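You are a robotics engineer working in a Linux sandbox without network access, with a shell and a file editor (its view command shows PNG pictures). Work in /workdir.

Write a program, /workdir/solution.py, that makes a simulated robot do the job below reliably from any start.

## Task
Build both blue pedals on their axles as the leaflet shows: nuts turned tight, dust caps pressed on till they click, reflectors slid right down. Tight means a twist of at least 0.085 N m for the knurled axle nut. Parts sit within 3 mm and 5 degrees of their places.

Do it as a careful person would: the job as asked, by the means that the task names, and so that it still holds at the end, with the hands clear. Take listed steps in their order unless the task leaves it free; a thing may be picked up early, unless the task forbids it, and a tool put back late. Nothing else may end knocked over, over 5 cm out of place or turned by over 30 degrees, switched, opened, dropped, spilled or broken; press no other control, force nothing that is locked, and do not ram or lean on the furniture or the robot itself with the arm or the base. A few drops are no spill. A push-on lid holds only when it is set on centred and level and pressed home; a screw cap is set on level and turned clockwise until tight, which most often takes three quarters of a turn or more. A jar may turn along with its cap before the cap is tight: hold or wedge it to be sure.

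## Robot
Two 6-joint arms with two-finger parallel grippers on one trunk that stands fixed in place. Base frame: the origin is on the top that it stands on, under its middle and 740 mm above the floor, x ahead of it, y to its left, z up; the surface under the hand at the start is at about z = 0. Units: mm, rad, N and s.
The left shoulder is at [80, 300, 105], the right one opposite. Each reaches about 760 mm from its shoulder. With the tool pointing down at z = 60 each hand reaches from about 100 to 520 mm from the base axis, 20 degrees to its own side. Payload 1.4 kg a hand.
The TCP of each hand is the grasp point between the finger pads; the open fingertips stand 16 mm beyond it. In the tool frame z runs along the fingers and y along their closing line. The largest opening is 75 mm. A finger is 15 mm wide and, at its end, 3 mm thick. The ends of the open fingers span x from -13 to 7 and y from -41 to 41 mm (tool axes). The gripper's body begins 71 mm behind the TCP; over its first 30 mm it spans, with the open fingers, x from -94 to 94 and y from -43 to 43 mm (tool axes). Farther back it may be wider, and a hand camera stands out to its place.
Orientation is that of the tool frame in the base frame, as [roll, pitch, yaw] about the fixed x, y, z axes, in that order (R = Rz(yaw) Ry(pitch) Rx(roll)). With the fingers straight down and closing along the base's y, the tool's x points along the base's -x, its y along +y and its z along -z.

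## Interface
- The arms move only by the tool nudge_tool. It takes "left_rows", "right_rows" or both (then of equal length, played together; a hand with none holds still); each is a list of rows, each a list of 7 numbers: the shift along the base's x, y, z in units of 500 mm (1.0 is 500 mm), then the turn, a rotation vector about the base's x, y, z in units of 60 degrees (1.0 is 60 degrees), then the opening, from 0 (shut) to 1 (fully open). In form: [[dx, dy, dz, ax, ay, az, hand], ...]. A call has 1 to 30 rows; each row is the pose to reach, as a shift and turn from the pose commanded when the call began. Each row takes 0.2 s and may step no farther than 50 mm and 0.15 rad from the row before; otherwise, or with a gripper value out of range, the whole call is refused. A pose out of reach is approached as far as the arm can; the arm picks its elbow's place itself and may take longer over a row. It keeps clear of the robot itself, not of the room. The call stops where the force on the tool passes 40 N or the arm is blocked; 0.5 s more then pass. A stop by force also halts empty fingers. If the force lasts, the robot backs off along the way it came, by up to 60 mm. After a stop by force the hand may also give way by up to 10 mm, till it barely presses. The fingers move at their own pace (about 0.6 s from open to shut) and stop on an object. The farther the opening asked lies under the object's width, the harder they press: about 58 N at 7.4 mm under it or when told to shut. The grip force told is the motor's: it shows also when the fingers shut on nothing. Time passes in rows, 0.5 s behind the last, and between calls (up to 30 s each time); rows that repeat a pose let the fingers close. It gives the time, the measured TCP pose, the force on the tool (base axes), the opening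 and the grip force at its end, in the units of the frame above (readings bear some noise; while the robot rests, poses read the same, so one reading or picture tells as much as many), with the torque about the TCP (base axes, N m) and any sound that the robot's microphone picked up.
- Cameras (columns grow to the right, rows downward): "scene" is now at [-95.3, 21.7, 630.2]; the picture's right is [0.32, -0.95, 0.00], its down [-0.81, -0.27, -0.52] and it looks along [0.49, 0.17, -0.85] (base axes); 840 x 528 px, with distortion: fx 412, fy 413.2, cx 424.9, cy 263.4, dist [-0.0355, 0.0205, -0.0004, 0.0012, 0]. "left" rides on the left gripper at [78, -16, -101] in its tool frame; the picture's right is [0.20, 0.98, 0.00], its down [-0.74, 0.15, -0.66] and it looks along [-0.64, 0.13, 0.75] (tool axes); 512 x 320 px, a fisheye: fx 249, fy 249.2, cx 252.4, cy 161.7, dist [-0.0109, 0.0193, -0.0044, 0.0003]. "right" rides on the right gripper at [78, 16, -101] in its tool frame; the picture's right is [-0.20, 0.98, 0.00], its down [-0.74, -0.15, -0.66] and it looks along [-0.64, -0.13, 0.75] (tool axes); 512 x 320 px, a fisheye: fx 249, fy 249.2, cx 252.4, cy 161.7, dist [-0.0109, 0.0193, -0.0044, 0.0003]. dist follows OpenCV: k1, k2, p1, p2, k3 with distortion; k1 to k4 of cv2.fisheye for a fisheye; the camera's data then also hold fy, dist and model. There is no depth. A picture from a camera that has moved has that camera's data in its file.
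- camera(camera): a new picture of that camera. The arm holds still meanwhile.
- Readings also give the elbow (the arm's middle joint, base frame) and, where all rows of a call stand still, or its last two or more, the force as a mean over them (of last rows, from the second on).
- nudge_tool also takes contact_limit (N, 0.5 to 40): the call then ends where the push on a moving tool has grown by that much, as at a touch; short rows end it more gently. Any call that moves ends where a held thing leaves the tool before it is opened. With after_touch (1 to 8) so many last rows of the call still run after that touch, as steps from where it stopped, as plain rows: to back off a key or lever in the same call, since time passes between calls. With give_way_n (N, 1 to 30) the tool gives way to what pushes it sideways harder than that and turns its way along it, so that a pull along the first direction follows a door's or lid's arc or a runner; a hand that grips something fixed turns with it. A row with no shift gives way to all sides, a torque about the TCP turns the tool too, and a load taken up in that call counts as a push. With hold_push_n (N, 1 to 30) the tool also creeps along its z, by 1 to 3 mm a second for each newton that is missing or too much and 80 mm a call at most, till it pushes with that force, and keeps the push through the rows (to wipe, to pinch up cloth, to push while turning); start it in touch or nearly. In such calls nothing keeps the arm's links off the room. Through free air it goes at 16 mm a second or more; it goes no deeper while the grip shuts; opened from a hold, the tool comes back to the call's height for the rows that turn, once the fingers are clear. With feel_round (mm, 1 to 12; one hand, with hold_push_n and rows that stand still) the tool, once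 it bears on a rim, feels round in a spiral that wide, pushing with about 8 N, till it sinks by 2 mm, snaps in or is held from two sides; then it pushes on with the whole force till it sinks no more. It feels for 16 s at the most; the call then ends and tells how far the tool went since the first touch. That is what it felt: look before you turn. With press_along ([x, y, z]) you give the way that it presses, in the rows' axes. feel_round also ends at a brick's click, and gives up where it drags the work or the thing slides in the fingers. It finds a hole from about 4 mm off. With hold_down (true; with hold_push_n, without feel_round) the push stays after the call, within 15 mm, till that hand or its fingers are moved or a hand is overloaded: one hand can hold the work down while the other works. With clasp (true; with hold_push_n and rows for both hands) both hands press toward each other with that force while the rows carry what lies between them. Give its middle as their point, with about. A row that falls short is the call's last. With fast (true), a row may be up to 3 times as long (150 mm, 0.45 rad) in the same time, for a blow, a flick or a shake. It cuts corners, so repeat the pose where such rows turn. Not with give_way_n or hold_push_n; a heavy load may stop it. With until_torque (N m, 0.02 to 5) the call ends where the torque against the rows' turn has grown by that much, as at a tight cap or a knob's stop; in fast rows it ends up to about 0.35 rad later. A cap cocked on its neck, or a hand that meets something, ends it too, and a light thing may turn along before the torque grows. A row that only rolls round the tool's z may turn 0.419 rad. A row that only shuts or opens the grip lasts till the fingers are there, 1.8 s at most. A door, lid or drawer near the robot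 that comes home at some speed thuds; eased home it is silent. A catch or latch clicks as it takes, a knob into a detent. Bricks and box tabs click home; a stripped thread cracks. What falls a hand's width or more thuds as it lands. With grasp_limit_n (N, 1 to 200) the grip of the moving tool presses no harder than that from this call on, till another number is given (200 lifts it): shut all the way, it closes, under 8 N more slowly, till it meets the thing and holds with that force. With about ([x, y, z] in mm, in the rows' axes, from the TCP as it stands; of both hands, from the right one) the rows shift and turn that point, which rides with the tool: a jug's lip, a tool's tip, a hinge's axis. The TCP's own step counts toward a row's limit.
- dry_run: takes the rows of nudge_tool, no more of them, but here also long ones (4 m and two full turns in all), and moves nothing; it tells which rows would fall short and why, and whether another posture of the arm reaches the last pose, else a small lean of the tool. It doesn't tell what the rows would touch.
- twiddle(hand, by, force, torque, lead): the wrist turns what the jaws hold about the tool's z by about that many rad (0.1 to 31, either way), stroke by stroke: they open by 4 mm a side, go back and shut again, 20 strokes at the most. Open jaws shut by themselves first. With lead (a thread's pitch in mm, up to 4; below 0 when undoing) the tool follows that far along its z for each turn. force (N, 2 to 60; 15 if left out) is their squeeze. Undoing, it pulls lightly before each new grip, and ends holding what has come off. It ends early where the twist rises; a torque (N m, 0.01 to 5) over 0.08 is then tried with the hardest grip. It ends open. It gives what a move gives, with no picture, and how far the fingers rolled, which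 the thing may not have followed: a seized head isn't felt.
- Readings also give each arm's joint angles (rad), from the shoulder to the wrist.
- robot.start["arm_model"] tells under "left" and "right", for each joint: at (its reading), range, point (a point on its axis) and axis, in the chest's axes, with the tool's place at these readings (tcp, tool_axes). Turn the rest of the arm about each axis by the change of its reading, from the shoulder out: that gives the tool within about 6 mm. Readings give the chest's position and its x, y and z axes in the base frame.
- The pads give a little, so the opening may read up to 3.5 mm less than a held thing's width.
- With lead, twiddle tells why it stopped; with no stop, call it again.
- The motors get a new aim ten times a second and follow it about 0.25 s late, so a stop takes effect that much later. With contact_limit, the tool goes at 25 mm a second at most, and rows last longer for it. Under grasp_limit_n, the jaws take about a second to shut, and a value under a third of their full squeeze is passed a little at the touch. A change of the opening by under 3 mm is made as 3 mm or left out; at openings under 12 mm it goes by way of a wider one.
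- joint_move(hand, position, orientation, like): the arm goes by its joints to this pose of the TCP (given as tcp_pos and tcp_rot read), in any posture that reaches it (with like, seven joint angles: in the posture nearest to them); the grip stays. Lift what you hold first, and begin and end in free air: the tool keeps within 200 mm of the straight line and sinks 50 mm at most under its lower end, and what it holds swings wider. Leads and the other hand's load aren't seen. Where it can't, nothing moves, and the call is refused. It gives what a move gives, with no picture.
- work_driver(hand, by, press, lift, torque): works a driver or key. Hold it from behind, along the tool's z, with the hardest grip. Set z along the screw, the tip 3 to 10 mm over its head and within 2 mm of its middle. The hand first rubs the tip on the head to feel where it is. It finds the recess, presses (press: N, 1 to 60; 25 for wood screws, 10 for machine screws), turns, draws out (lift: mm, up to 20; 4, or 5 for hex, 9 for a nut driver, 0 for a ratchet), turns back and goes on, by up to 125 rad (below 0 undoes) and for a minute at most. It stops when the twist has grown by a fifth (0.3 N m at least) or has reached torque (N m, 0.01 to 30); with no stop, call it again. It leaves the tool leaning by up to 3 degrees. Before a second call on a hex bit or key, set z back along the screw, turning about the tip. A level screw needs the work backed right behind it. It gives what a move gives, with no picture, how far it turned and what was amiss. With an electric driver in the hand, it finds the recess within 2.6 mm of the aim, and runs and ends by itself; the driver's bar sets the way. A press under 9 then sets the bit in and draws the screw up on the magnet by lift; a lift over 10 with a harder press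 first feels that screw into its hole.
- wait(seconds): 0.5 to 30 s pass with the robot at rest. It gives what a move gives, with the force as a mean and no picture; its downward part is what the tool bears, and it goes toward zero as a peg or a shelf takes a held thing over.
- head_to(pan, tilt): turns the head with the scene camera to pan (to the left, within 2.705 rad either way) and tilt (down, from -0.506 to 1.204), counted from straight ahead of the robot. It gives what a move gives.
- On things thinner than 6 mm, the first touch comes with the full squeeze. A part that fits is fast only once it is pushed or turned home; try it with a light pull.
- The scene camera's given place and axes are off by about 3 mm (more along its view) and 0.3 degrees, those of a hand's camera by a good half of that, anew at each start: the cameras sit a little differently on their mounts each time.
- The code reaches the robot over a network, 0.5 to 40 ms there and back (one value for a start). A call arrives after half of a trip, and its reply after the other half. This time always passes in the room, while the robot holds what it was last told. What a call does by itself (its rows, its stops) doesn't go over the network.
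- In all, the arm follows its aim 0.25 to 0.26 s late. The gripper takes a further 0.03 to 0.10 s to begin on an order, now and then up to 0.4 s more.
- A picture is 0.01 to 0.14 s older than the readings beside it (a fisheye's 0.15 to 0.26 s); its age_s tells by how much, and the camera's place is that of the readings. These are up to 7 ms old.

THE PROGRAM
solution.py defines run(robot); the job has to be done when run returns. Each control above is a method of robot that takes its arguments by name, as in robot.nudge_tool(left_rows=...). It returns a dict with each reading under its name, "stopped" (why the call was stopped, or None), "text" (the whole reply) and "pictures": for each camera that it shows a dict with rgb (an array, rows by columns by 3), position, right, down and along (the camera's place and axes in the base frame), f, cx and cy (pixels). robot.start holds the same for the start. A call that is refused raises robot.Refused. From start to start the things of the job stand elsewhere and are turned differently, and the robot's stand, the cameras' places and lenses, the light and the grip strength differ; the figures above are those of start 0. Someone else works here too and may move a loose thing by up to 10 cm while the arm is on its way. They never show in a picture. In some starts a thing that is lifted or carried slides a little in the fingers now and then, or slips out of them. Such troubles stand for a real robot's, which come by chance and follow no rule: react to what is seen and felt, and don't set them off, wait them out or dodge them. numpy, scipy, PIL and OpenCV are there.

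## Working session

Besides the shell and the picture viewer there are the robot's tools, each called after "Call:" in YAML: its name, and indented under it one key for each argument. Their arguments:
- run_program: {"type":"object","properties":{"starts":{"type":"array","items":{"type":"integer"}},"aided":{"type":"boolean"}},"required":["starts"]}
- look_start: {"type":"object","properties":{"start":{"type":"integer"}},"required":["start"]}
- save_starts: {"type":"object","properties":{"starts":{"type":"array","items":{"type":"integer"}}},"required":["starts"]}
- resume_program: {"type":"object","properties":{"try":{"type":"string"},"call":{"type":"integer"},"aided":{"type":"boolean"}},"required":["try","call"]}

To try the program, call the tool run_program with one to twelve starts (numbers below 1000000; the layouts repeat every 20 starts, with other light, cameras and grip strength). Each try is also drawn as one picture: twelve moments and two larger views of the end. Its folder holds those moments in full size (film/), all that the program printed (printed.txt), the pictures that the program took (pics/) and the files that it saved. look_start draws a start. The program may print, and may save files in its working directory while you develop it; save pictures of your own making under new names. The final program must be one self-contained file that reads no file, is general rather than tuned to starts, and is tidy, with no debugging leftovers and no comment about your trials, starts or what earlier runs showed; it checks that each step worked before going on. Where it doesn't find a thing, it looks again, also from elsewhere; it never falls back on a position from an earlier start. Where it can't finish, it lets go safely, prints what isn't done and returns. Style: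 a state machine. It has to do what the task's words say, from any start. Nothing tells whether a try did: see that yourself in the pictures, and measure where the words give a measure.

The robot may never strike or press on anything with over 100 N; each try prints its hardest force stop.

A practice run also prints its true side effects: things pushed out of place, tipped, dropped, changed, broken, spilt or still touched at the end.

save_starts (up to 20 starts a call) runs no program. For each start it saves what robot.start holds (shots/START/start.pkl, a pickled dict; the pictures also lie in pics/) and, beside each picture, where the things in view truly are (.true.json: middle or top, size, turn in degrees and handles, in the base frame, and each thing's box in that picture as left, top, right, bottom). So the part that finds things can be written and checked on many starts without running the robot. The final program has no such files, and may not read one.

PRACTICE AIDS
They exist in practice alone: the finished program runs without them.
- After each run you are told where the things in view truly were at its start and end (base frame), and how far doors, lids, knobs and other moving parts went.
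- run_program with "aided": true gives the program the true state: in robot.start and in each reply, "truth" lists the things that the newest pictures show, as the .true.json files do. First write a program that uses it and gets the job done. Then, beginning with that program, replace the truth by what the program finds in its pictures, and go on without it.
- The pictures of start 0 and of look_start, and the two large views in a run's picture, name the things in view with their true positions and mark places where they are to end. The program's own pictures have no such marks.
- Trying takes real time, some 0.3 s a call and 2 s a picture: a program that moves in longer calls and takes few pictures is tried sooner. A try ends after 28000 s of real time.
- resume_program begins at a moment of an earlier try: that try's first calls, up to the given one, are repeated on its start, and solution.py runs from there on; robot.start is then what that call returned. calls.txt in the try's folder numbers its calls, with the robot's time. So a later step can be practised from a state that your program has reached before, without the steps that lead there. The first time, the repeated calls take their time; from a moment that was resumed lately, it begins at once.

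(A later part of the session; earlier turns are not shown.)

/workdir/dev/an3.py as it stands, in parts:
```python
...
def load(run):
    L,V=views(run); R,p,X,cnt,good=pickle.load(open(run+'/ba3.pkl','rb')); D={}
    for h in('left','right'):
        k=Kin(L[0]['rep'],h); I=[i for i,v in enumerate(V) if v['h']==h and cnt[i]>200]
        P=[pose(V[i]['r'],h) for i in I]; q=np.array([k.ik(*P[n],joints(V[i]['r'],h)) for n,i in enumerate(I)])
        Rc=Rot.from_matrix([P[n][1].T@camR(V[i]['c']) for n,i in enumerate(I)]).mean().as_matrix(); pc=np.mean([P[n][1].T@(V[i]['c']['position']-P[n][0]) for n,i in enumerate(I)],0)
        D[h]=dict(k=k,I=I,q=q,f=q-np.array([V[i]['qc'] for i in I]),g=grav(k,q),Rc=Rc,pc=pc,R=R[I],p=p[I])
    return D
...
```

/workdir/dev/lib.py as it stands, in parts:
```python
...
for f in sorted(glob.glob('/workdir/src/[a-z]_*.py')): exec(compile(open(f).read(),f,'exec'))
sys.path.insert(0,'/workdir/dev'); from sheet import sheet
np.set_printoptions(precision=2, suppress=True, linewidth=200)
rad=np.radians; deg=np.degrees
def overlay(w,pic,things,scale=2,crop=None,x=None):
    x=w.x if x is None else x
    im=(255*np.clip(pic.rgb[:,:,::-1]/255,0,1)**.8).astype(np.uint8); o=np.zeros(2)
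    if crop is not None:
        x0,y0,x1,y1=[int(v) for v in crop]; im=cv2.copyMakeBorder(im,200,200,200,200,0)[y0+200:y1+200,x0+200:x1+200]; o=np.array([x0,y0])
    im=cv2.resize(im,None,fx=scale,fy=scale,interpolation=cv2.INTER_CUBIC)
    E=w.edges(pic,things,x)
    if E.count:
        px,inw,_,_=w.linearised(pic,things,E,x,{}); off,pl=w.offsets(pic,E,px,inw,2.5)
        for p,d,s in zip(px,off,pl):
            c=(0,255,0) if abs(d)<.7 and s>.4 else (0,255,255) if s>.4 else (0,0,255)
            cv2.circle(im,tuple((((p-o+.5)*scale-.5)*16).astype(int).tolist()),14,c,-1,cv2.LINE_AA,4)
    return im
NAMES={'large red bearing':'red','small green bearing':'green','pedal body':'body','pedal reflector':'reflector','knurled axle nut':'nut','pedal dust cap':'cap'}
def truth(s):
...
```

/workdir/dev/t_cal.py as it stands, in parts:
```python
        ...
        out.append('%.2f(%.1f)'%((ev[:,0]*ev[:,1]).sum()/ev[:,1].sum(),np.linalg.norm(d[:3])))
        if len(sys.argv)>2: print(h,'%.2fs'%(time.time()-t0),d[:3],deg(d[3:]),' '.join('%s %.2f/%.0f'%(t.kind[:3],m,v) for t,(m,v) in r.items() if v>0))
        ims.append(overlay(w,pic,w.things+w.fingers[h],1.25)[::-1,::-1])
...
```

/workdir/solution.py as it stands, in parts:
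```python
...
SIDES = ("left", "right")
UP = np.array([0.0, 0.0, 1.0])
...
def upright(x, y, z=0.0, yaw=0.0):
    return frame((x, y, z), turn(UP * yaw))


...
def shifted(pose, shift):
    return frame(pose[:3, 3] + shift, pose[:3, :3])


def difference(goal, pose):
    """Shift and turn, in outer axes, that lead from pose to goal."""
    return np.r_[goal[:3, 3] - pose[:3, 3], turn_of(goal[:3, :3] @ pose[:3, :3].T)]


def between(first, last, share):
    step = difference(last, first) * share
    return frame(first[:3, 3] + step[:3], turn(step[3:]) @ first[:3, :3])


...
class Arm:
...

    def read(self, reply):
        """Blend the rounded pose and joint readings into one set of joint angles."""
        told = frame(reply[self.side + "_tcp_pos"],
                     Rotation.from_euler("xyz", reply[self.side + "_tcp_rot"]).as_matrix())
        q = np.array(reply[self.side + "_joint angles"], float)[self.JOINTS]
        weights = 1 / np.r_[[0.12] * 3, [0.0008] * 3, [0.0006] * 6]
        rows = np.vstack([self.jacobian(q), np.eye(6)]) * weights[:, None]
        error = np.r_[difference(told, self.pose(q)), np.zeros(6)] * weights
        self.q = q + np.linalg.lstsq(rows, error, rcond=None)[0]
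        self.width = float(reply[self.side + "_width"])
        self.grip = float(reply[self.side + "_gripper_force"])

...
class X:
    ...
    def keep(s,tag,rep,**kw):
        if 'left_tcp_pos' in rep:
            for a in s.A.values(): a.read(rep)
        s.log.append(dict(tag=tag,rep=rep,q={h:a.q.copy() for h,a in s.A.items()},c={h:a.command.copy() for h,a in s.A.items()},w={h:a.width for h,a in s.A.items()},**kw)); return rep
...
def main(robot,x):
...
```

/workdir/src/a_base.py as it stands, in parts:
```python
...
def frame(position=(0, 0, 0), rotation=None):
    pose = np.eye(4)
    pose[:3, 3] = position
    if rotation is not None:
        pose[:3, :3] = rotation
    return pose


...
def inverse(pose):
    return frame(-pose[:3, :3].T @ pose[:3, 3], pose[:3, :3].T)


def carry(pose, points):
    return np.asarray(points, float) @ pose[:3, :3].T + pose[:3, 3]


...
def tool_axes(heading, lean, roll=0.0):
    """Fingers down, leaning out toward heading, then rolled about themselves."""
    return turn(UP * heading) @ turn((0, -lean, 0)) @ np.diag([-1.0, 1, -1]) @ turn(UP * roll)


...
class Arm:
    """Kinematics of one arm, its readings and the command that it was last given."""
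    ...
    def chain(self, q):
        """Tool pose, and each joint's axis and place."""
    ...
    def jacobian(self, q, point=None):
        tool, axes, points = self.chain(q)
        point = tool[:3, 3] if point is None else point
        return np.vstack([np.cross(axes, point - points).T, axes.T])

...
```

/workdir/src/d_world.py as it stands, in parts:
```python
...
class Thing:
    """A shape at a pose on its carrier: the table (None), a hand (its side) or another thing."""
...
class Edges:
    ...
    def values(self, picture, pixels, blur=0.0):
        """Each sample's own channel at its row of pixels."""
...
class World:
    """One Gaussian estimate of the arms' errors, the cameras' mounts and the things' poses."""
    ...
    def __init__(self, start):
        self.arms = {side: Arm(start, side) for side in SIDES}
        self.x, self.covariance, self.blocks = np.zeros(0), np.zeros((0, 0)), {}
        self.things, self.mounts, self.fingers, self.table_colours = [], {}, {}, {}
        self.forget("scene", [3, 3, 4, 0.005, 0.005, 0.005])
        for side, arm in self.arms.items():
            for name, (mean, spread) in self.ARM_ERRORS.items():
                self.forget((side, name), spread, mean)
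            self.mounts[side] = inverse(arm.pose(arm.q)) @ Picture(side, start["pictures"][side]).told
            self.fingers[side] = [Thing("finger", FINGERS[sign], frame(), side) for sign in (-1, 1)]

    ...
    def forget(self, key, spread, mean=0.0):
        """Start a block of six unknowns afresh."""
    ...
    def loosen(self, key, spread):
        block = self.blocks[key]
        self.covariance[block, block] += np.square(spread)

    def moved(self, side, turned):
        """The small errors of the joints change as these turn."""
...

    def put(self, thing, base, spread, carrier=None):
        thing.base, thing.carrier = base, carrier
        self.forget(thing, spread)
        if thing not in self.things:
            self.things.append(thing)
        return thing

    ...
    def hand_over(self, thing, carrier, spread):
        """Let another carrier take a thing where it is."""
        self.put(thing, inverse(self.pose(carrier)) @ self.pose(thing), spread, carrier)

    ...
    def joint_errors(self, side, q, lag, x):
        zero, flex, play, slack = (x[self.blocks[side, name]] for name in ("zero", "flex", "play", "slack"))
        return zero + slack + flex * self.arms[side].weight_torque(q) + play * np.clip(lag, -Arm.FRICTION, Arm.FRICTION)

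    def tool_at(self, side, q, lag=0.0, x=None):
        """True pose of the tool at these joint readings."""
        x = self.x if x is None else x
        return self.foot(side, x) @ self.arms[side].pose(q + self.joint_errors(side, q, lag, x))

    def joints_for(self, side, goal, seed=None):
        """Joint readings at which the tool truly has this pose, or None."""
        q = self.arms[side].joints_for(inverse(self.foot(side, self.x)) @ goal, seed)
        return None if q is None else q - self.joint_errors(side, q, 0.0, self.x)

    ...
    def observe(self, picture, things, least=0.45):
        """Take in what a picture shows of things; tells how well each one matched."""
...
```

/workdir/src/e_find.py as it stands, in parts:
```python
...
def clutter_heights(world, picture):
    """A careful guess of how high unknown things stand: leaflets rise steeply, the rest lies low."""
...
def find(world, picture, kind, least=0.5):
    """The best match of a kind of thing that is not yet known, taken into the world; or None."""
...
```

```bash
cd /workdir && python3 - <<'E'
import sys; sys.path.insert(0,'dev')
from lib import *
L=pickle.load(open('data/s0/log.pkl','rb')); a=Arm(L[0]['rep'],'left')
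print(a.points,a.axes,a.limits,a.home,a.rest,sep='\n')
T,ax,pts=a.chain(a.home); print(carry(inverse(T),pts))
print(L[2]['rep'].keys()); print(L[2]['rep']['text']); print(L[9]['rep']['text'])
t=time.time()
for i in range(100): q=a.joints_for(frame((385,60,150),tool_axes(-.3,.4)))
print((time.time()-t)*10,'ms',q)
print(np.linalg.solve(a.jacobian(q),[0,0,-1,0,0,0])*1e3); print(a.jacobian(q)[:3])
E
cat runs/008_start0/calls.txt | head -8
```

```text
[[ 60.  300.   64.1]
 [ 80.  299.7 105. ]
 [190.7 298.3 344.7]
 [442.7 294.9 355.4]
 [482.4 294.4 281.5]
 [443.  294.3 246.1]]
[[ 0.    0.   -1.  ]
 [ 0.01  1.    0.  ]
 [ 0.01  1.    0.  ]
 [ 0.01  1.    0.  ]
 [ 1.   -0.01  0.  ]
 [-0.    0.02  1.  ]]
[[-2.58  3.02]
 [-1.54  2.06]
 [ 0.03  3.05]
 [-1.54  1.54]
 [ 0.03  3.11]
 [-2.06  2.06]]
[0.01 0.43 1.34 1.37 1.55 0.02]
[[ -1.    -0.     0.   399.4 ]
 [ -0.     1.    -0.02 291.8 ]
 [ -0.    -0.02  -1.   115.  ]
 [  0.     0.     0.     1.  ]]
[[ 339.5    10.62   49.8 ]
 [ 319.39    9.51    8.97]
 [ 208.05    3.34 -230.36]
 [ -43.96   -1.38 -240.3 ]
 [ -83.46   -0.74 -166.29]
 [ -43.97   -0.03 -131.  ]]
dict_keys(['stopped', 'text', 'time', 'left_tcp_pos', 'left_tcp_rot', 'left_force', 'left_ft_torque', 'left_width', 'left_gripper_force', 'left_joint angles', 'left_elbow', 'right_tcp_pos', 'right_tcp_rot', 'right_force', 'right_ft_torque', 'right_width', 'right_gripper_force', 'right_joint angles', 'right_elbow', "left joints allow a turn about the tool's z of", 'chest position', 'chest axes', 'head pan, tilt', 'pictures'])
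time: 2.1
left_tcp_pos: [359.7, 294.8, 215.7]
left_tcp_rot: [-3.126, 0.335, -3.134]
left_force: [3.1, -2.0, 3.4]
left_ft_torque: [-0.1, -0.1, 0.05]
left_width: 74.9
left_gripper_force: 0.0
left_joint angles: [0.009, 0.023, 0.0, 1.431, 1.353, 1.56, 0.016]
left_elbow: [86.0, 300.1, 368.9]
right_tcp_pos: [400.1, -292.9, 121.7]
right_tcp_rot: [3.124, -0.005, 3.136]
right_force: [-0.9, 0.0, 0.4]
right_ft_torque: [-0.01, -0.01, 0.0]
right_width: 74.9
right_gripper_force: 0.0
right_joint angles: [0.01, 0.445, 0.0, 1.292, 1.41, 1.553, 0.016]
right_elbow: [194.0, -299.0, 343.3]
left joints allow a turn about the tool's z of: [2.094, -2.094]
chest position: [-0.0, 0.1, 105.2]
chest axes: [[1.0, 0.0, 0.0], [0.0, 1.0, 0.0], [0.0, 0.0, 1.0]]
head pan, tilt: [0.323, 1.023]
taken
0.6313014030456543 ms [0.66 0.32 1.35 1.09 1.71 0.33]
[ 0.   -0.57  4.76 -4.19  0.   -0.  ]
[[-240.     35.63 -162.57 -189.32   99.33  -13.02]
 [-325.    -27.49  125.41  146.05  133.89  -42.  ]
 [  -0.   -383.92 -299.93  -49.96    7.92   -0.01]]
1 0.9 s joint_move
2 2.1 s nudge_tool
3 3.4 s nudge_tool
4 4.3 s joint_move
5 5.5 s nudge_tool
6 6.8 s nudge_tool
7 8.1 s head_to
8 9.1 s wait
```

```bash
cd /workdir && python3 - <<'E'
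s=open('src/d_world.py').read()
s=s.replace('''    def put(self''','''    def read(self, reply):
        for side, arm in self.arms.items():
            before = arm.q
            arm.read(reply)
            if np.abs(arm.q - before).max() > 5e-4:
                self.moved(side, arm.q - before)

    def put(self''')
s=s.replace('''        self.forget("scene", [3''','''        self.clutter = 0.0
        self.forget("scene", [3''')
open('src/d_world.py','w').write(s)
E
cat > src/f_room.py <<'E'


# ---------------------------------------------------------------- room to move

def lattice(*spans):
    return np.stack(np.meshgrid(*(np.linspace(*span) for span in spans)), axis=-1).reshape(-1, 3)


def gripper_points(side, width):
    """Points on the fingers, the gripper, its camera and the wrist, in the tool's axes."""
    points = []
    for sign, finger in FINGERS.items():
        blade = np.vstack([solid.edges[::2, :3] for solid in finger.solids[:3]] + [finger.solids[0].corners])
        root = lattice((-50, 10, 8), (-4 * sign, 26 * sign, 4), (-48, -48, 1))
        points.append(np.vstack([blade, root]) + (0, sign * width / 2, 0))
    camera = -16 if side == "left" else 16
    points += [lattice((-74, 12, 11), (-46, 46, 12), (-61, -75, 2)),
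               lattice((10, 66, 8), (camera - 10, camera + 10, 3), (-92, -92, 1)),
               lattice((66, 92, 4), (camera - 12, camera + 12, 4), (-88, -116, 4)),
               lattice((-76, -12, 3), (-30, 30, 3), (-90, -140, 3)),
               lattice((-115, -10, 4), (-32, 32, 3), (-150, -260, 4))]
    return np.vstack(points)


class Room:
    """Heights of everything that stands on the table, grown by several margins."""

    MARGINS = (1, 3, 6, 10, 16, 26)

    def __init__(self, world, without=()):
        heights = np.float32(world.clutter + np.zeros(TABLE_GRID.shape[:2]))
        for thing in world.things:
            if thing in without or thing.carrier in SIDES:
                continue
            pose = world.pose(thing)
            for solid in thing.shape.solids:
                corners, patch = carry(pose, solid.corners), np.zeros_like(heights)
                cells = np.int32((corners[:, :2] - TABLE_GRID[0, 0])[:, ::-1] / CELL * 16)
                cv2.fillConvexPoly(patch, cv2.convexHull(cells), corners[:, 2].max(), shift=4)
                heights = np.maximum(heights, patch)
        discs = [cv2.getStructuringElement(cv2.MORPH_ELLIPSE, (int(margin / CELL) * 2 + 1,) * 2)
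                 for margin in self.MARGINS]
        self.heights = np.array([cv2.dilate(heights, disc) + margin for disc, margin in zip(discs, self.MARGINS)])

    def clearance(self, points):
        """The widest margin that these points keep."""
        cells = np.clip(np.rint((points[:, :2] - TABLE_GRID[0, 0]) / CELL).astype(int), 0,
                        np.array(TABLE_GRID.shape[:2]) - 1)
        kept = (self.heights[:, cells[:, 0], cells[:, 1]] < points[:, 2]).all(1).sum()
        from_head_pole = np.linalg.norm(points[:, :2], axis=1).min() - 40
        return min(self.MARGINS[kept - 1] if kept else 0, from_head_pole)
E
cat > src/g_hand.py <<'E'


# ---------------------------------------------------------------- moving a hand

class Trouble(Exception):
    """A step did not go as planned."""


class Hand:
    """Moves one arm to true poses, making up for the friction of its soft joints."""

    def __init__(self, robot, world, side):
        self.robot, self.world, self.side, self.arm = robot, world, side, world.arms[side]
        self.lead = np.array([-Arm.FRICTION, Arm.FRICTION]) - Arm.SAG
        self.in_step = False
        self.held = None

    @property
    def pose(self):
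        return self.world.pose(self.side)

    def call(self, control, **arguments):
        reply = getattr(self.robot, control)(**arguments)
        self.world.read(reply)
        return reply

    def joints(self, pose, seed=None):
        q = self.world.joints_for(self.side, pose, self.arm.q if seed is None else seed)
        if self.arm.room(q) < 0.005:
            raise Trouble("a pose is out of reach")
        return q

    def leading(self, q, ways):
        """The command that draws each joint to q from one side, or lets it rest there."""
        command = q + self.lead.mean(0) + ways * (self.lead[1] - self.lead[0]) / 2
        return np.clip(command, self.arm.limits[:, 0] + 0.003, self.arm.limits[:, 1] - 0.003)

    def send(self, commands, opening=None, **options):
        """Play joint commands as rows."""
        arm, steps, last = self.arm, [], self.arm.command
        arm.opening = arm.opening if opening is None else opening
        for command in commands:
            step = difference(arm.pose(command), arm.pose(last))
            count = int(max(np.linalg.norm(step[:3]) / 32, np.linalg.norm(step[3:]) / 0.11,
                            np.abs(command - last).max() / 0.13)) + 1
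            steps += list(np.linspace(last, command, count + 1)[1:])
            last = command
        for first in range(0, len(steps), 30):
            part = steps[first:first + 30]
            rows = arm.rows(part, [arm.opening] * len(part))
            reply = self.call("nudge_tool", **{self.side + "_rows": rows}, **options)
            if reply["stopped"]:
                arm.command, self.in_step = self.leading(arm.q, 0), False
                raise Trouble(reply["stopped"])
            arm.command = part[-1]
        return reply

    def get_in_step(self):
        """Give the arm an absolute command, so that the rows count from a known one."""
        told = self.arm.pose(self.arm.command)
        self.call("joint_move", hand=self.side, position=told[:3, 3].tolist(),
                  orientation=Rotation.from_matrix(told[:3, :3]).as_euler("xyz").tolist(),
                  like=np.insert(self.arm.command, 2, 0.0).tolist())
        self.in_step = True

    def drawn(self, path, start=None):
        """Commands that draw the joints along a path, and the way that each one goes last."""
        place, ways, commands = self.arm.q if start is None else start, np.zeros(6), []
        for index, q in enumerate(path):
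            ahead = path[min(index + 2, len(path) - 1)] - place
            wanted = np.sign(np.where(np.abs(q - place) > 0.002, q - place, ahead * (np.abs(ahead) > 0.002)))
            ways = np.where(wanted != 0, wanted, ways)
            if not commands:
                commands.append(self.leading(place, 0.85 * ways))
            place = np.where(ways != 0, q, place)
            commands.append(self.leading(place, ways))
        return commands, ways

    def follow(self, path, opening=None, rest=2, **options):
        commands, ways = self.drawn(path)
        self.send(commands + commands[-1:] * rest, opening, **options)
        return ways

    def line(self, goal, pace, start=None):
        """Joint angles along a straight way of the tool."""
        path, first = [self.arm.q if start is None else start], None
        first = self.world.tool_at(self.side, path[0])
        step = difference(goal, first)
        count = int(max(np.linalg.norm(step[:3]), 150 * np.linalg.norm(step[3:])) / pace) + 1
        for share in np.linspace(0, 1, count + 1)[1:]:
            path.append(self.joints(between(first, goal, share), path[-1]))
        return path[1:]

    def glide(self, goal, pace=8.0, opening=None, rest=2, **options):
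        return self.follow(self.line(goal, pace), opening, rest, **options)

    def look(self, things=None):
        picture = self.world.picture(self.side, self.robot.camera(camera=self.side)["pictures"][self.side])
        return picture, self.world.observe(picture, (things or self.world.things) + self.world.fingers[self.side])

    def points(self, width=None):
        """Points of the gripper and of what it holds, in the tool's axes."""
        points = gripper_points(self.side, self.arm.width if width is None else width)
        if self.held:
            edges = np.vstack([solid.edges[::3, :3] for solid in self.held.shape.solids])
            points = np.vstack([points, carry(inverse(self.pose) @ self.world.pose(self.held), edges)])
        return points

    def travel(self, goal, opening=None, rest=2):
        """Go to joint angles over everything between, lifting the shoulder as far as needed."""
        room, start = Room(self.world), self.arm.q
        points = np.vstack([self.points(), self.points(opening)])
        shares = np.linspace(0, 1, int(np.abs(goal - start).max() / 0.03) + 2)[:, None]

        def clearance(q):
            return room.clearance(carry(self.world.tool_at(self.side, q), points))

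        needed = np.minimum(np.interp(shares[:, 0], (0, 0.15, 0.85, 1), (clearance(start), 16, 16, clearance(goal))), 16)
        for lift in np.arange(0, 0.7, 0.05):
            raised = np.eye(6)[1] * lift
            across = start + (goal - start) * shares - raised
            if all(clearance(q) >= least for q, least in zip(across, needed)):
                break
        else:
            raise Trouble("no free way")
        corners = [start, across[0], across[-1], goal]
        path = [q for first, last in zip(corners, corners[1:]) if np.abs(last - first).max() > 1e-6
                for q in np.linspace(first, last, int(np.abs(last - first).max() / 0.07) + 2)[1:]]
        return self.follow(path or [goal], opening, rest)

    def settle(self, goal, ways, point, within, tries=8):
        """Come up to a pose, each joint from its side, till a point of the tool is where it should be."""
        for attempt in range(tries):
            q = self.joints(goal)
            q -= self.world.joint_errors(self.side, q, -ways, self.world.x) - \
                self.world.joint_errors(self.side, q, 0.0, self.world.x)
            back, end = q - 0.014 * ways, self.leading(q, ways)
            self.send([self.leading(back, -ways)] * 2 + list(np.linspace(self.leading(back, ways), end, 4)) + [end] * 2)
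            self.lead[np.int32(ways > 0), range(6)] += np.clip(q - self.arm.q, -0.006, 0.006) / 4
            miss = carry(self.pose, point) - carry(goal, point)
            if np.linalg.norm(miss * (1, 1, 0.4)) < within * (1 + attempt / tries):
                break
        return miss
E
cat > dev/rec.py <<'E'


import pickle, time
np.set_printoptions(precision=2, suppress=True, linewidth=200)
rad = np.radians; deg = np.degrees
class Recorder:
    def __init__(s, robot):
        s.r = robot; s.start = robot.start; s.Refused = getattr(robot, 'Refused', ValueError); s.log = [('start', {}, robot.start)]
    def __getattr__(s, name):
        def f(**k):
            rep = getattr(s.r, name)(**k); s.log.append((name, k, rep)); return rep
        return f
def run(robot):
    r = Recorder(robot)
    try: main(r)
    finally:
        if not hasattr(robot, 'replay'): pickle.dump(r.log, open('log.pkl', 'wb'))
E
cat > dev/build.sh <<'E'
#!/bin/bash
cd /workdir; cat src/[a-z]_*.py dev/rec.py "$@" > solution.py; python3 -c "import ast;ast.parse(open('solution.py').read())"
E
chmod +x dev/build.sh
```

```text
(no output)
```

```bash
cd /workdir && cat > dev/xa.py <<'E'


# kind: height of the fingertips above its foot, width
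GRIPS = {"red": (-1.5, 22), "green": (0.5, 19), "body": (66.5, 26.3), "nut": (2, 18), "cap": (6, 27), "reflector": (50, 7)}
def grip_pose(kind, heading, lean, height=None):
    axes = tool_axes(heading, lean)
    corner = carry(upright(0, 0, 0, heading), (4.8 * lean - 5, 0, GRIPS[kind][0] if height is None else height))
    return frame(corner - axes @ (7, 0, 16), axes)
def polar(hand, heading, r, z, lean, roll=0):
    sg = 1 if hand.side == 'left' else -1; f = hand.arm.foot; h = rad(heading) * sg
    return hand.arm.joints_for(frame((f[0] + r * np.cos(h), f[1] + r * np.sin(h), z), tool_axes(h, rad(lean), rad(roll) * sg)))
def show(w, r, h, tag=''):
    print('  look', tag, ' '.join('%s %.2f/%.0f' % (t.kind[:3], m, v) for t, (m, v) in r.items() if v > 3))
def look(h, tag=''):
    b = h.pose; pic, r = h.look(); d = difference(h.pose, b); show(h.world, r, h, '%s #%d %s %s' % (tag, len(h.robot.log) - 1, d[:3], d[3:] * 1e3))
    if hasattr(h.robot.r, 'replay'): h.robot.r.seen(h.world, pic, tag)
    return pic, r
def setup(robot, sides=SIDES):
    w = World(robot.start); H = {s: Hand(robot, w, s) for s in SIDES}
    for h in H.values():
        h.arm.command = polar(h, 0, 330, 165, 12); h.get_in_step()
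        h.follow([polar(h, 0, 290, 215, 18), polar(h, 20, 270, 215, 18)], rest=0)
    robot.head_to(pan=0.0, tilt=1.0); robot.wait(seconds=0.5)
    pic = w.picture('scene', robot.camera(camera='scene')['pictures']['scene']); w.clutter = clutter_heights(w, pic)
    P = {}
    for kind in ('body', 'body', 'jig', 'rack', 'cap', 'cap', 'nut', 'nut'):
        t = find(w, pic, kind); P.setdefault(kind, []).append(t)
        if kind == 'rack':
            for k, pl in RACK_PLACES.items():
                for x, z in pl: P.setdefault(k, []).append(w.put(Thing(k, SHAPES[k], None), upright(x, 0, z), [.4, .4, .02, 1e-3, 1e-3, .02], t))
    w.clutter = clutter_heights(w, pic)
    for s in sides:
        h = H[s]
        for v in ((-25, 290, 210, 15, -25), (-45, 340, 200, 15, 35), (-55, 300, 205, 12, -40)):
            h.travel(polar(h, *v), rest=3); look(h, 'cal')
        if len(sides) > 1: h.travel(polar(h, 20, 270, 215, 18), rest=0)
    return w, H, P
def radial(h, p): return np.arctan2(*(p[:3, 3] - h.arm.foot)[1::-1])
def level(p): return upright(*p[:3, 3])
def down_ways(h, q):
    d = np.linalg.solve(h.arm.jacobian(q), [0, 0, -1, 0, 0, 0]); ways = np.sign(d); ways[0] = ways[4] = ways[5] = 1; return ways
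def where(h, t, ref): 
    p = inverse(ref) @ h.world.pose(t); return '%s tilt %s' % (p[:3, 3], deg(p[:2, 2]))
def pick(h, t, heading, lean, height=None, force=200, extra=14):
    w = h.world; G = grip_pose(t.kind, heading, lean, height); top = t.shape.height - carry(G, (7, 0, 16))[2]
    goal = lambda up: shifted(level(w.pose(t)) @ G, UP * up)
    h.travel(h.joints(goal(top + 25)), GRIPS[t.kind][1] + extra, rest=3); look(h, 'hover')
    h.glide(goal(top + 8)); print(' settle', h.settle(goal(top + 5), down_ways(h, h.arm.q), (0, 0, 10), 0.7)); look(h, 'near')
    h.glide(goal(0), pace=4, rest=3); look(h, 'around'); print(' at', difference(h.pose, goal(0))[:3], difference(h.pose, goal(0))[3:] * 1e3)
    b = h.pose; r = h.send([h.leading(h.arm.q, 0)] * 7, 0, grasp_limit_n=force); print(' width', h.arm.width, h.arm.grip, 'moved', difference(h.pose, b)[:3])
    w.hand_over(t, h.side, [.6, .6, .3, .02, .02, .02]); h.held = t; print(' in hand', where(h, t, h.pose))
    look(h, 'shut'); print(' in hand', where(h, t, h.pose))
    h.glide(shifted(h.pose, UP * 25), pace=4, rest=3); look(h, 'lifted'); print(' in hand', where(h, t, h.pose), h.arm.width)
def holding(h, target, heading):
    "tool pose that has the held thing at target, the tool heading that way"
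    own = inverse(h.pose) @ h.world.pose(h.held); T = target @ inverse(own)
    spin = heading - np.arctan2(-T[0, 1], T[1, 1]) if heading is not None else 0
    spin = 0 if heading is None else heading - (np.arctan2(T[1, 1], T[0, 1]) - np.pi / 2)
    return target @ upright(0, 0, 0, spin) @ inverse(own)
E
cat > dev/x1.py <<'E'
def main(robot):
    w, H, P = setup(robot, ['left']); h = H['left']; jig = P['jig'][0]
    t = max(P['red'], key=lambda t: w.pose(t)[1, 3])
    pick(h, t, radial(h, w.pose(t)), rad(20))
    axle = lambda z: level(w.pose(jig) @ frame((70 * np.sign(w.pose(jig)[1, 0]), 0, z)))
    hd = radial(h, axle(0))
    h.travel(h.joints(holding(h, axle(145), hd)), rest=3); look(h, 'above'); print(where(h, t, axle(0)), where(h, t, h.pose))
    for j in (0, 4, 2):
        q = h.arm.q.copy(); e = np.eye(6)[j]
        h.send([h.leading(q - .03 * e, -e)] * 3 + [h.leading(q, e)] * 4); q = h.arm.q.copy()
        for f in (0.9, 0, -.7):
            h.send([h.leading(q, e * f)] * 4); w.loosen(('left', 'slack'), [.003] * 6); look(h, f'play{j} {f}'); print('   dq', (h.arm.q - q) * 1e3, 'lag', h.arm.lag * 1e3, where(h, t, axle(0)))
    for k in range(2):
        print(' settle', h.settle(holding(h, axle(132), hd), down_ways(h, h.arm.q), (0, 0, 10), 0.4)); look(h, 'over'); print(where(h, t, axle(0)), where(h, t, h.pose))
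    for z in (126, 120, 112, 108, 105, 102, 98, 90, 75):
        h.glide(holding(h, axle(z), hd), pace=3, rest=3); print(z, where(h, t, axle(0)), 'lag', h.arm.lag * 1e3, robot.log[-1][2]['left_force'])
        if z in (120, 108, 98, 75): look(h, f'z{z}'); print(where(h, t, axle(0)), where(h, t, h.pose))
    r = h.send([h.leading(h.arm.q, 0)] * 4, 36); print(r['text'])
    h.held = None; w.put(t, inverse(w.pose(jig)) @ axle(31), [.3, .3, 3, .01, .01, .01], jig); look(h, 'open')
    h.glide(shifted(h.pose, UP * 80), rest=3); look(h, 'clear'); print(where(h, t, axle(0)))
E
dev/build.sh dev/xa.py dev/x1.py
cat > dev/replay.py <<'E'
"""replay.py RUN [tags]: runs solution.py (or the run's own) on recorded replies"""
import sys,pickle,os,cv2,numpy as np
sys.path.insert(0,'/workdir/dev'); from sheet import sheet
run=sys.argv[1]; g={}; exec(compile(open(os.environ.get('SRC',run+'/solution.py')).read(),'solution.py','exec'),g)
src=open('/workdir/dev/lib.py').read(); exec(src[src.index('def overlay'):src.index('NAMES=')],g)
class End(BaseException): pass
class Replay:
    replay=True; Refused=ValueError
    def __init__(s): s.log=pickle.load(open(run+'/log.pkl','rb')); s.start=s.log[0][2]; s.i=0; s.ims={}
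    def seen(s,w,pic,tag):
        s.ims[s.i]=(tag,g['overlay'](w,pic,w.things+w.fingers.get(pic.name,[]),3)[::-1,::-1],pic.name)
    def __getattr__(s,n):
        def f(**k):
            s.i+=1
            if s.i>=len(s.log) or s.log[s.i][0]!=n: raise End()
            return s.log[s.i][2]
        return f
r=Replay()
try: g['run'](r)
except End: print('log ends/diverges at',r.i)
os.makedirs('/tmp/ov',exist_ok=True)
for f in os.listdir('/tmp/ov'): os.remove('/tmp/ov/'+f)
for i,(tag,im,n) in r.ims.items(): cv2.imwrite(f'/tmp/ov/{i:03d}_{tag.replace(" ","_")}.png',im)
E
cat > dev/sim.py <<'E'
"""A dry robot without contacts or pictures, to catch slips of the pen."""
import sys,pickle,os,numpy as np
g={}; exec(compile(open('/workdir/solution.py').read(),'solution.py','exec'),g); G=type('G',(),g)
S=int(sys.argv[1]) if len(sys.argv)>1 else 0
L=pickle.load(open(f'/workdir/data/s{S}/log.pkl','rb')); R=g['Rotation']
class Dry:
    Refused=ValueError
    def __init__(s):
        s.start=L[0]['rep']; s.A={h:g['Arm'](s.start,h) for h in('left','right')}; s.w={h:75. for h in s.A}
    def rep(s):
        r=dict(s.start); r['stopped']=None; r['text']=''
        for h,a in s.A.items():
            T=a.pose(a.q); r[h+'_tcp_pos']=T[:3,3]; r[h+'_tcp_rot']=R.from_matrix(T[:3,:3]).as_euler('xyz'); r[h+'_joint angles']=np.insert(a.q,2,0); r[h+'_width']=s.w[h]
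        return r
    def go(s,a,T):
        a.command=a.joints_for(T,a.command); assert a.room(a.command)>=0,('limit',a.command); a.q=np.clip(a.q,a.command+a.SAG-a.FRICTION,a.command+a.SAG+a.FRICTION)
    def joint_move(s,hand,position,orientation,like=None):
        s.go(s.A[hand],g['frame'](position,R.from_euler('xyz',orientation).as_matrix())); return s.rep()
    def nudge_tool(s,**k):
        for h,a in s.A.items():
            if h+'_rows' in k:
                M=np.array([[0]*7]+k[h+'_rows']); d=np.diff(M,axis=0); assert len(M)<=31 and np.linalg.norm(d[:,:3],axis=1).max()*500<50 and np.linalg.norm(d[:,3:6],axis=1).max()*1.047<.15
                T=a.pose(a.command)
                for m in M[1:]: s.go(a,g['frame'](T[:3,3]+m[:3]*500,g['turn'](m[3:6]*np.pi/3)@T[:3,:3])); s.w[h]=max(m[6]*75,float(os.environ.get('W',20)))
        return s.rep()
    def camera(s,camera):
        if camera=='scene': return L[9]['rep']
        p=dict(s.start['pictures'][camera]); p['rgb']=p['rgb']*0+100; return dict(pictures={camera:p})
    def __getattr__(s,n): return lambda **k:s.rep()
os.chdir('/tmp'); g['run'](Dry()); print('dry run ok')
E
export OMP_NUM_THREADS=1 OPENBLAS_NUM_THREADS=1; time python3 dev/sim.py 2>&1 | cut -c1-150 | tail -50
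```

```text
  look cal #9 [0. 0. 0.] [0. 0. 0.] jig 0.00/61 cap 0.00/6 cap 0.00/8 nut 0.00/10 nut 0.00/10 fin 0.00/8 fin 0.00/8
Traceback (most recent call last):
  File "/workdir/dev/sim.py", line 30, in <module>
    os.chdir('/tmp'); g['run'](Dry()); print('dry run ok')
                      ~~~~~~~~^^^^^^^
  File "solution.py", line 1066, in run
    try: main(r)
         ~~~~^^^
  File "solution.py", line 1129, in main
    w, H, P = setup(robot, ['left']); h = H['left']; jig = P['jig'][0]
              ~~~~~^^^^^^^^^^^^^^^^^
  File "solution.py", line 1103, in setup
    h.travel(polar(h, *v), rest=3); look(h, 'cal')
                                    ~~~~^^^^^^^^^^
  File "solution.py", line 1084, in look
    if hasattr(h.robot.r, 'replay'): h.robot.r.seen(h.world, pic, tag)
                                     ~~~~~~~~~~~~~~^^^^^^^^^^^^^^^^^^^
TypeError: Dry.__getattr__.<locals>.<lambda>() takes 0 positional arguments but 3 were given
real	0m4.340s
user	0m4.025s
sys	0m0.268s
```

```bash
cd /workdir && sed -i "s/    def __getattr__(s,n): return lambda \*\*k:s.rep()/    def __getattr__(s,n): return lambda *a,**k:s.rep()/" dev/sim.py; export OMP_NUM_THREADS=1 OPENBLAS_NUM_THREADS=1; time python3 dev/sim.py 2>&1 | grep -v look | cut -c1-150 | tail -50
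```

```text
 settle [-0.06  0.06 -0.07]
 at [-0.36 -0.31  0.38] [ 1.07 -1.62 -1.33]
 width 20.0 0.0 moved [ 0.26  0.33 -0.44]
 in hand [ 3.25  0.05 15.7 ] tilt [-19.58  -0.02]
 in hand [ 3.25  0.05 15.7 ] tilt [-19.58  -0.02]
 in hand [ 3.25  0.05 15.7 ] tilt [-19.58  -0.02] 20.0
[ -0.43  -1.   145.33] tilt [-0.1   0.03] [ 3.25  0.05 15.7 ] tilt [-19.58  -0.02]
   dq [0. 0. 0. 0. 0. 0.] lag [-7.2 -0.   4.  -0.  -0.  -0. ] [  0.5    1.09 144.96] tilt [-0.01 -0.04]
   dq [0. 0. 0. 0. 0. 0.] lag [-0. -0.  4. -0. -0. -0.] [  0.02   0.16 144.96] tilt [-0.01 -0.04]
   dq [0. 0. 0. 0. 0. 0.] lag [ 5.6 -0.   4.  -0.  -0.  -0. ] [ -0.36  -0.56 144.96] tilt [-0.01 -0.05]
   dq [0. 0. 0. 0. 0. 0.] lag [ -0.   -0.    4.   -0.  -15.3  -0. ] [ -0.16  -0.19 144.96] tilt [0.04 0.06]
   dq [0. 0. 0. 0. 0. 0.] lag [-0. -0.  4. -0. -0. -0.] [  0.02   0.16 144.96] tilt [-0.01 -0.04]
   dq [0. 0. 0. 0. 0. 0.] lag [-0.  -0.   4.  -0.  11.9 -0. ] [  0.16   0.43 144.96] tilt [-0.05 -0.12]
   dq [0. 0. 0. 0. 0. 0.] lag [ -0.   -0.  -14.9  -0.   -0.   -0. ] [  0.12   0.11 145.12] tilt [-0.04 -0.03]
   dq [0. 0. 0. 0. 0. 0.] lag [-0. -0.  4. -0. -0. -0.] [  0.02   0.16 144.95] tilt [-0.01 -0.05]
   dq [0. 0. 0. 0. 0. 0.] lag [-0.  -0.  18.7 -0.  -0.  -0. ] [ -0.07   0.21 144.82] tilt [ 0.01 -0.06]
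 settle [-0.05  0.03 -0.04]
[ -0.06   0.03 131.96] tilt [ 0.01 -0.01] [ 3.25  0.05 15.7 ] tilt [-19.58  -0.02]
 settle [-0.05  0.03 -0.04]
[ -0.06   0.03 131.96] tilt [ 0.01 -0.01] [ 3.25  0.05 15.7 ] tilt [-19.58  -0.02]
126 [ -0.55  -0.61 125.82] tilt [ 0.03 -0.13] lag [  8.    -0.   -16.97  23.98  17.    -0.  ] [-0.2, 0.6, -1.1]
120 [ -0.19   0.06 119.61] tilt [ 0.12 -0.03] lag [ -0.    22.99 -16.97  23.98  -0.    -0.  ] [-0.2, 0.6, -1.1]
[ -0.19   0.06 119.61] tilt [ 0.12 -0.03] [ 3.25  0.05 15.7 ] tilt [-19.58  -0.02]
112 [ -0.18   0.09 111.67] tilt [ 0.12 -0.03] lag [ -0.    -0.   -16.97  23.98  -0.    -0.  ] [-0.2, 0.6, -1.1]
108 [ -0.17   0.11 107.58] tilt [ 0.13 -0.03] lag [ -0.    -0.   -16.97  23.98  -0.    -0.  ] [-0.2, 0.6, -1.1]
[ -0.17   0.11 107.58] tilt [ 0.13 -0.03] [ 3.25  0.05 15.7 ] tilt [-19.58  -0.02]
105 [ -0.17   0.12 104.57] tilt [ 0.13 -0.04] lag [ -0.    -0.   -16.97  23.98  -0.    -0.  ] [-0.2, 0.6, -1.1]
102 [ -0.17   0.14 101.61] tilt [ 0.12 -0.03] lag [ -0.    -0.   -16.97  23.98  -0.    -0.  ] [-0.2, 0.6, -1.1]
98 [-0.16  0.15 97.74] tilt [ 0.1  -0.02] lag [ -0.    -0.   -16.97  23.98  -0.    -0.  ] [-0.2, 0.6, -1.1]
[-0.16  0.15 97.74] tilt [ 0.1  -0.02] [ 3.25  0.05 15.7 ] tilt [-19.58  -0.02]
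90 [-0.13  0.18 90.24] tilt [0.03 0.02] lag [ -0.    -0.   -16.97  23.98  -0.    -0.  ] [-0.2, 0.6, -1.1]
75 [-0.07  0.22 75.55] tilt [-0.02  0.04] lag [ -0.   -23.01 -16.97  23.98  -0.    -0.  ] [-0.2, 0.6, -1.1]
[-0.07  0.22 75.55] tilt [-0.02  0.04] [ 3.25  0.05 15.7 ] tilt [-19.58  -0.02]

[-0. -0. 31.] tilt [-0.  0.]
dry run ok
real	0m14.376s
user	0m13.560s
sys	0m0.800s
```

Call:
run_program:
  starts: [0]
  aided: true

```text
start 0: the program crashed; ended at 15 s after 9 calls; force stops 0; side effects: none; picture: runs/011_start0/film.png
truly, at the start (base frame, mm): large red bearing middle [256.0, 127.0, 17.0], turned -90.0 degrees; pedal body middle [165.0, 217.0, 39.0], turned 153.0 degrees; small green bearing middle [256.0, 182.0, 17.0], turned -90.0 degrees; pedal reflector middle [255.0, 71.0, 37.0], turned -90.0 degrees; pedal reflector middle [255.0, 35.0, 37.0], turned -90.0 degrees; large red bearing middle [254.0, -93.0, 17.0], turned -90.0 degrees; pedal body middle [258.0, -205.0, 39.0], turned 177.0 degrees; small green bearing middle [253.0, -148.0, 17.0], turned -90.0 degrees; pedal reflector middle [255.0, -1.0, 37.0], turned -90.0 degrees; pedal reflector middle [254.0, -37.0, 37.0], turned -90.0 degrees; knurled axle nut middle [448.0, 201.0, 6.0], turned 96.0 degrees; pedal dust cap middle [286.0, 262.0, 11.0], turned 53.0 degrees; knurled axle nut middle [427.0, -150.0, 6.0], turned 131.0 degrees; pedal dust cap middle [476.0, -131.0, 11.0], turned 128.0 degrees; arbor spacer middle [425.0, -300.0, 6.0], turned -90.0 degrees; arbor spacer middle [315.0, -400.0, 77.0], turned -90.0 degrees
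truly, at the end (base frame, mm): large red bearing middle [256.0, 127.0, 17.0], turned -90.0 degrees; pedal body middle [165.0, 217.0, 39.0], turned 153.0 degrees; small green bearing middle [256.0, 182.0, 17.0], turned -90.0 degrees; pedal reflector middle [255.0, 71.0, 37.0], turned -90.0 degrees; pedal reflector middle [255.0, 35.0, 37.0], turned -90.0 degrees; large red bearing middle [254.0, -93.0, 17.0], turned -90.0 degrees; pedal body middle [258.0, -205.0, 39.0], turned 177.0 degrees; small green bearing middle [253.0, -148.0, 17.0], turned -90.0 degrees; pedal reflector middle [255.0, -1.0, 37.0], turned -90.0 degrees; pedal reflector middle [254.0, -37.0, 37.0], turned -90.0 degrees; knurled axle nut middle [448.0, 201.0, 6.0], turned 96.0 degrees; pedal dust cap middle [286.0, 262.0, 11.0], turned 53.0 degrees; knurled axle nut middle [427.0, -150.0, 6.0], turned 131.0 degrees; pedal dust cap middle [476.0, -131.0, 11.0], turned 128.0 degrees; arbor spacer middle [315.0, -400.0, 77.0], turned -90.0 degrees; steel wire wheel middle [315.0, -400.0, 65.0], turned -90.0 degrees
  look cal #9 [-2.09  4.66  2.13] [-8.13 41.6   6.06] jig 0.71/61 cap 0.95/6 cap 0.77/11 nut 0.91/10 nut 0.82/10 fin 0.97/8 fin 0.97/8
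Traceback (most recent call last):
  File "solution.py", line 1066, in run
    try: main(r)
         ~~~~^^^
  File "solution.py", line 1129, in main
    w, H, P = setup(robot, ['left']); h = H['left']; jig = P['jig'][0]
              ~~~~~^^^^^^^^^^^^^^^^^
  File "solution.py", line 1103, in setup
    h.travel(polar(h, *v), rest=3); look(h, 'cal')
                                    ~~~~^^^^^^^^^^
  File "solution.py", line 1084, in look
    if hasattr(h.robot.r, 'replay'): h.robot.r.seen(h.world, pic, tag)
                                     ~~~~~~~~~~~~~~^^^^^^^^^^^^^^^^^^^
TypeError: Robot.__getattr__.<locals>.call() takes 0 positional arguments but 3 were given
```

```bash
cd /workdir && sed -i "s/hasattr(h.robot.r, 'replay')/type(h.robot.r).__name__ == 'Replay'/" dev/xa.py && sed -i "s/if not hasattr(robot, 'replay'):/if type(robot).__name__ not in ('Replay', 'Dry'):/" dev/rec.py && dev/build.sh dev/xa.py dev/x1.py && grep -n "__name__" solution.py
```

```text
1068:        if type(robot).__name__ not in ('Replay', 'Dry'): pickle.dump(r.log, open('log.pkl', 'wb'))
1084:    if type(h.robot.r).__name__ == 'Replay': h.robot.r.seen(h.world, pic, tag)
```

Call:
run_program:
  starts: [0]
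  aided: true

```text
start 0: the program ran to its end; ended at 116 s after 77 calls; force stops 0; side effects: none; picture: runs/012_start0/film.png
truly, at the start (base frame, mm): large red bearing middle [256.0, 127.0, 17.0], turned -90.0 degrees; pedal body middle [165.0, 217.0, 39.0], turned 153.0 degrees; small green bearing middle [256.0, 182.0, 17.0], turned -90.0 degrees; pedal reflector middle [255.0, 71.0, 37.0], turned -90.0 degrees; pedal reflector middle [255.0, 35.0, 37.0], turned -90.0 degrees; large red bearing middle [254.0, -93.0, 17.0], turned -90.0 degrees; pedal body middle [258.0, -205.0, 39.0], turned 177.0 degrees; small green bearing middle [253.0, -148.0, 17.0], turned -90.0 degrees; pedal reflector middle [255.0, -1.0, 37.0], turned -90.0 degrees; pedal reflector middle [254.0, -37.0, 37.0], turned -90.0 degrees; knurled axle nut middle [448.0, 201.0, 6.0], turned 96.0 degrees; pedal dust cap middle [286.0, 262.0, 11.0], turned 53.0 degrees; knurled axle nut middle [427.0, -150.0, 6.0], turned 131.0 degrees; pedal dust cap middle [476.0, -131.0, 11.0], turned 128.0 degrees; arbor spacer middle [425.0, -300.0, 6.0], turned -90.0 degrees; arbor spacer middle [315.0, -400.0, 77.0], turned -90.0 degrees
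truly, at the end (base frame, mm): large red bearing middle [385.0, 130.0, 38.0], turned -75.0 degrees; pedal body middle [165.0, 217.0, 39.0], turned 153.0 degrees; small green bearing middle [256.0, 182.0, 17.0], turned -90.0 degrees; pedal reflector middle [255.0, 71.0, 37.0], turned -90.0 degrees; pedal reflector middle [255.0, 35.0, 37.0], turned -90.0 degrees; large red bearing middle [254.0, -93.0, 17.0], turned -90.0 degrees; pedal body middle [258.0, -205.0, 39.0], turned 177.0 degrees; small green bearing middle [253.0, -148.0, 17.0], turned -90.0 degrees; pedal reflector middle [255.0, -1.0, 37.0], turned -90.0 degrees; pedal reflector middle [254.0, -37.0, 37.0], turned -90.0 degrees; knurled axle nut middle [448.0, 201.0, 6.0], turned 96.0 degrees; pedal dust cap middle [286.0, 262.0, 11.0], turned 53.0 degrees; knurled axle nut middle [427.0, -150.0, 6.0], turned 131.0 degrees; pedal dust cap middle [476.0, -131.0, 11.0], turned 128.0 degrees; arbor spacer middle [315.0, -400.0, 77.0], turned -90.0 degrees; steel wire wheel middle [315.0, -400.0, 65.0], turned -90.0 degrees
  19.14   2.24   1.02] [2.9, -1.4, 1.7]
108 [  0.    -0.32 106.91] tilt [-0.11 -0.26] lag [  3.42   6.9  -14.42  21.6   18.05   1.12] [3.3, -0.7, 2.2]
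  look z108 #66 [ 0.17 -0.05  0.28] [-1.86 -0.12  1.34] jig 0.75/53 red 0.39/10 cap 0.94/7 nut 0.85/10 nut 0.71/10 fin 0.68/7 fin 0.95/6
[  0.18  -0.4  107.19] tilt [-0.13 -0.15] [ 3.43  0.02 15.98] tilt [-19.65   0.06]
105 [  0.23  -0.63 106.62] tilt [-0.07 -0.  ] lag [ -0.1    6.69 -24.68  30.43   1.66   1.1 ] [1.2, -1.1, 4.9]
102 [  0.28   0.13 102.02] tilt [-0.01 -0.01] lag [ -1.89   6.46 -18.36  25.3    0.69   1.35] [2.0, -1.9, 2.3]
98 [ 0.52  0.86 97.46] tilt [ 0.01 -0.02] lag [ -2.35   6.71 -16.04  23.42   0.82   1.14] [3.3, -2.6, 0.9]
  look z98 #70 [-0.64 -0.68 -0.13] [ 1.01  0.53 -3.26] jig 0.68/58 red 0.27/9 cap 0.92/7 nut 0.84/10 nut 0.71/10 fin 0.71/7 fin 0.94/6
[-0.15  0.18 97.33] tilt [ 0.04 -0.07] [ 3.43  0.02 15.98] tilt [-19.65   0.06]
90 [-0.3  -0.13 90.65] tilt [-0.07 -0.  ] lag [ -0.09   5.5  -17.5   26.08   0.76   1.25] [2.7, -2.0, 2.0]
75 [-0.21 -0.33 75.78] tilt [-0.38  0.07] lag [  1.09 -22.19 -11.91  19.76   2.62   2.81] [-0.6, 0.2, 2.7]
  look z75 #73 [ 0.1   0.25 -0.  ] [ 0.61 -0.24  0.17] jig 0.68/58 red 0.16/8 cap 0.95/7 nut 0.93/10 nut 0.49/10 fin 0.71/7 fin 0.94/6
[-0.12 -0.06 75.78] tilt [-0.39  0.04] [ 3.43  0.02 15.98] tilt [-19.65   0.06]
time: 112.8
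left_tcp_pos: [383.5, 125.6, 96.2]
left_tcp_rot: [3.121, 0.405, 2.653]
left_force: [0.5, -0.5, 1.2]
left_mean force: [0.72, -0.64, 0.35]
left_ft_torque: [-0.02, 0.03, 0.0]
left_width: 36.2
left_gripper_force: 0.0
left_joint angles: [0.504, 0.164, 0.0, 1.77, 0.803, 1.599, 0.014]
left_elbow: [114.9, 269.1, 364.9]
right_tcp_pos: [310.1, -392.8, 216.3]
right_tcp_rot: [-3.133, 0.312, 2.798]
right_force: [2.2, 0.7, 1.9]
right_mean force: [2.55, -0.62, 1.56]
right_ft_torque: [0.04, -0.05, -0.02]
right_width: 74.9
right_gripper_force: 0.1
right_joint angles: [-0.349, -0.079, 0.0, 1.524, 1.384, 1.578, -0.005]
right_elbow: [59.1, -300.1, 367.9]
left joints allow a turn about the tool's z of: [2.094, -2.094]
chest position: [-0.0, 0.1, 105.2]
chest axes: [[1.0, 0.0, 0.0], [0.0, 1.0, 0.0], [0.0, 0.0, 1.0]]
head pan, tilt: [0.0, 1.002]
  look open #75 [-0.23 -0.4  -0.09] [-0.13  0.33 -0.89] jig 0.68/56 red 0.84/8 cap 0.94/7 nut 0.92/10 nut 0.54/10 fin 0.92/8 fin 0.96/8
  look clear #77 [0.17 0.1  0.18] [ 0.14 -0.95  1.46] jig 0.67/44 red 0.89/7 cap 0.93/7 nut 0.89/10 nut 0.77/10 fin 0.68/8 fin 0.97/8
[-0.04  0.17 33.69] tilt [-0.08  0.1 ]
```

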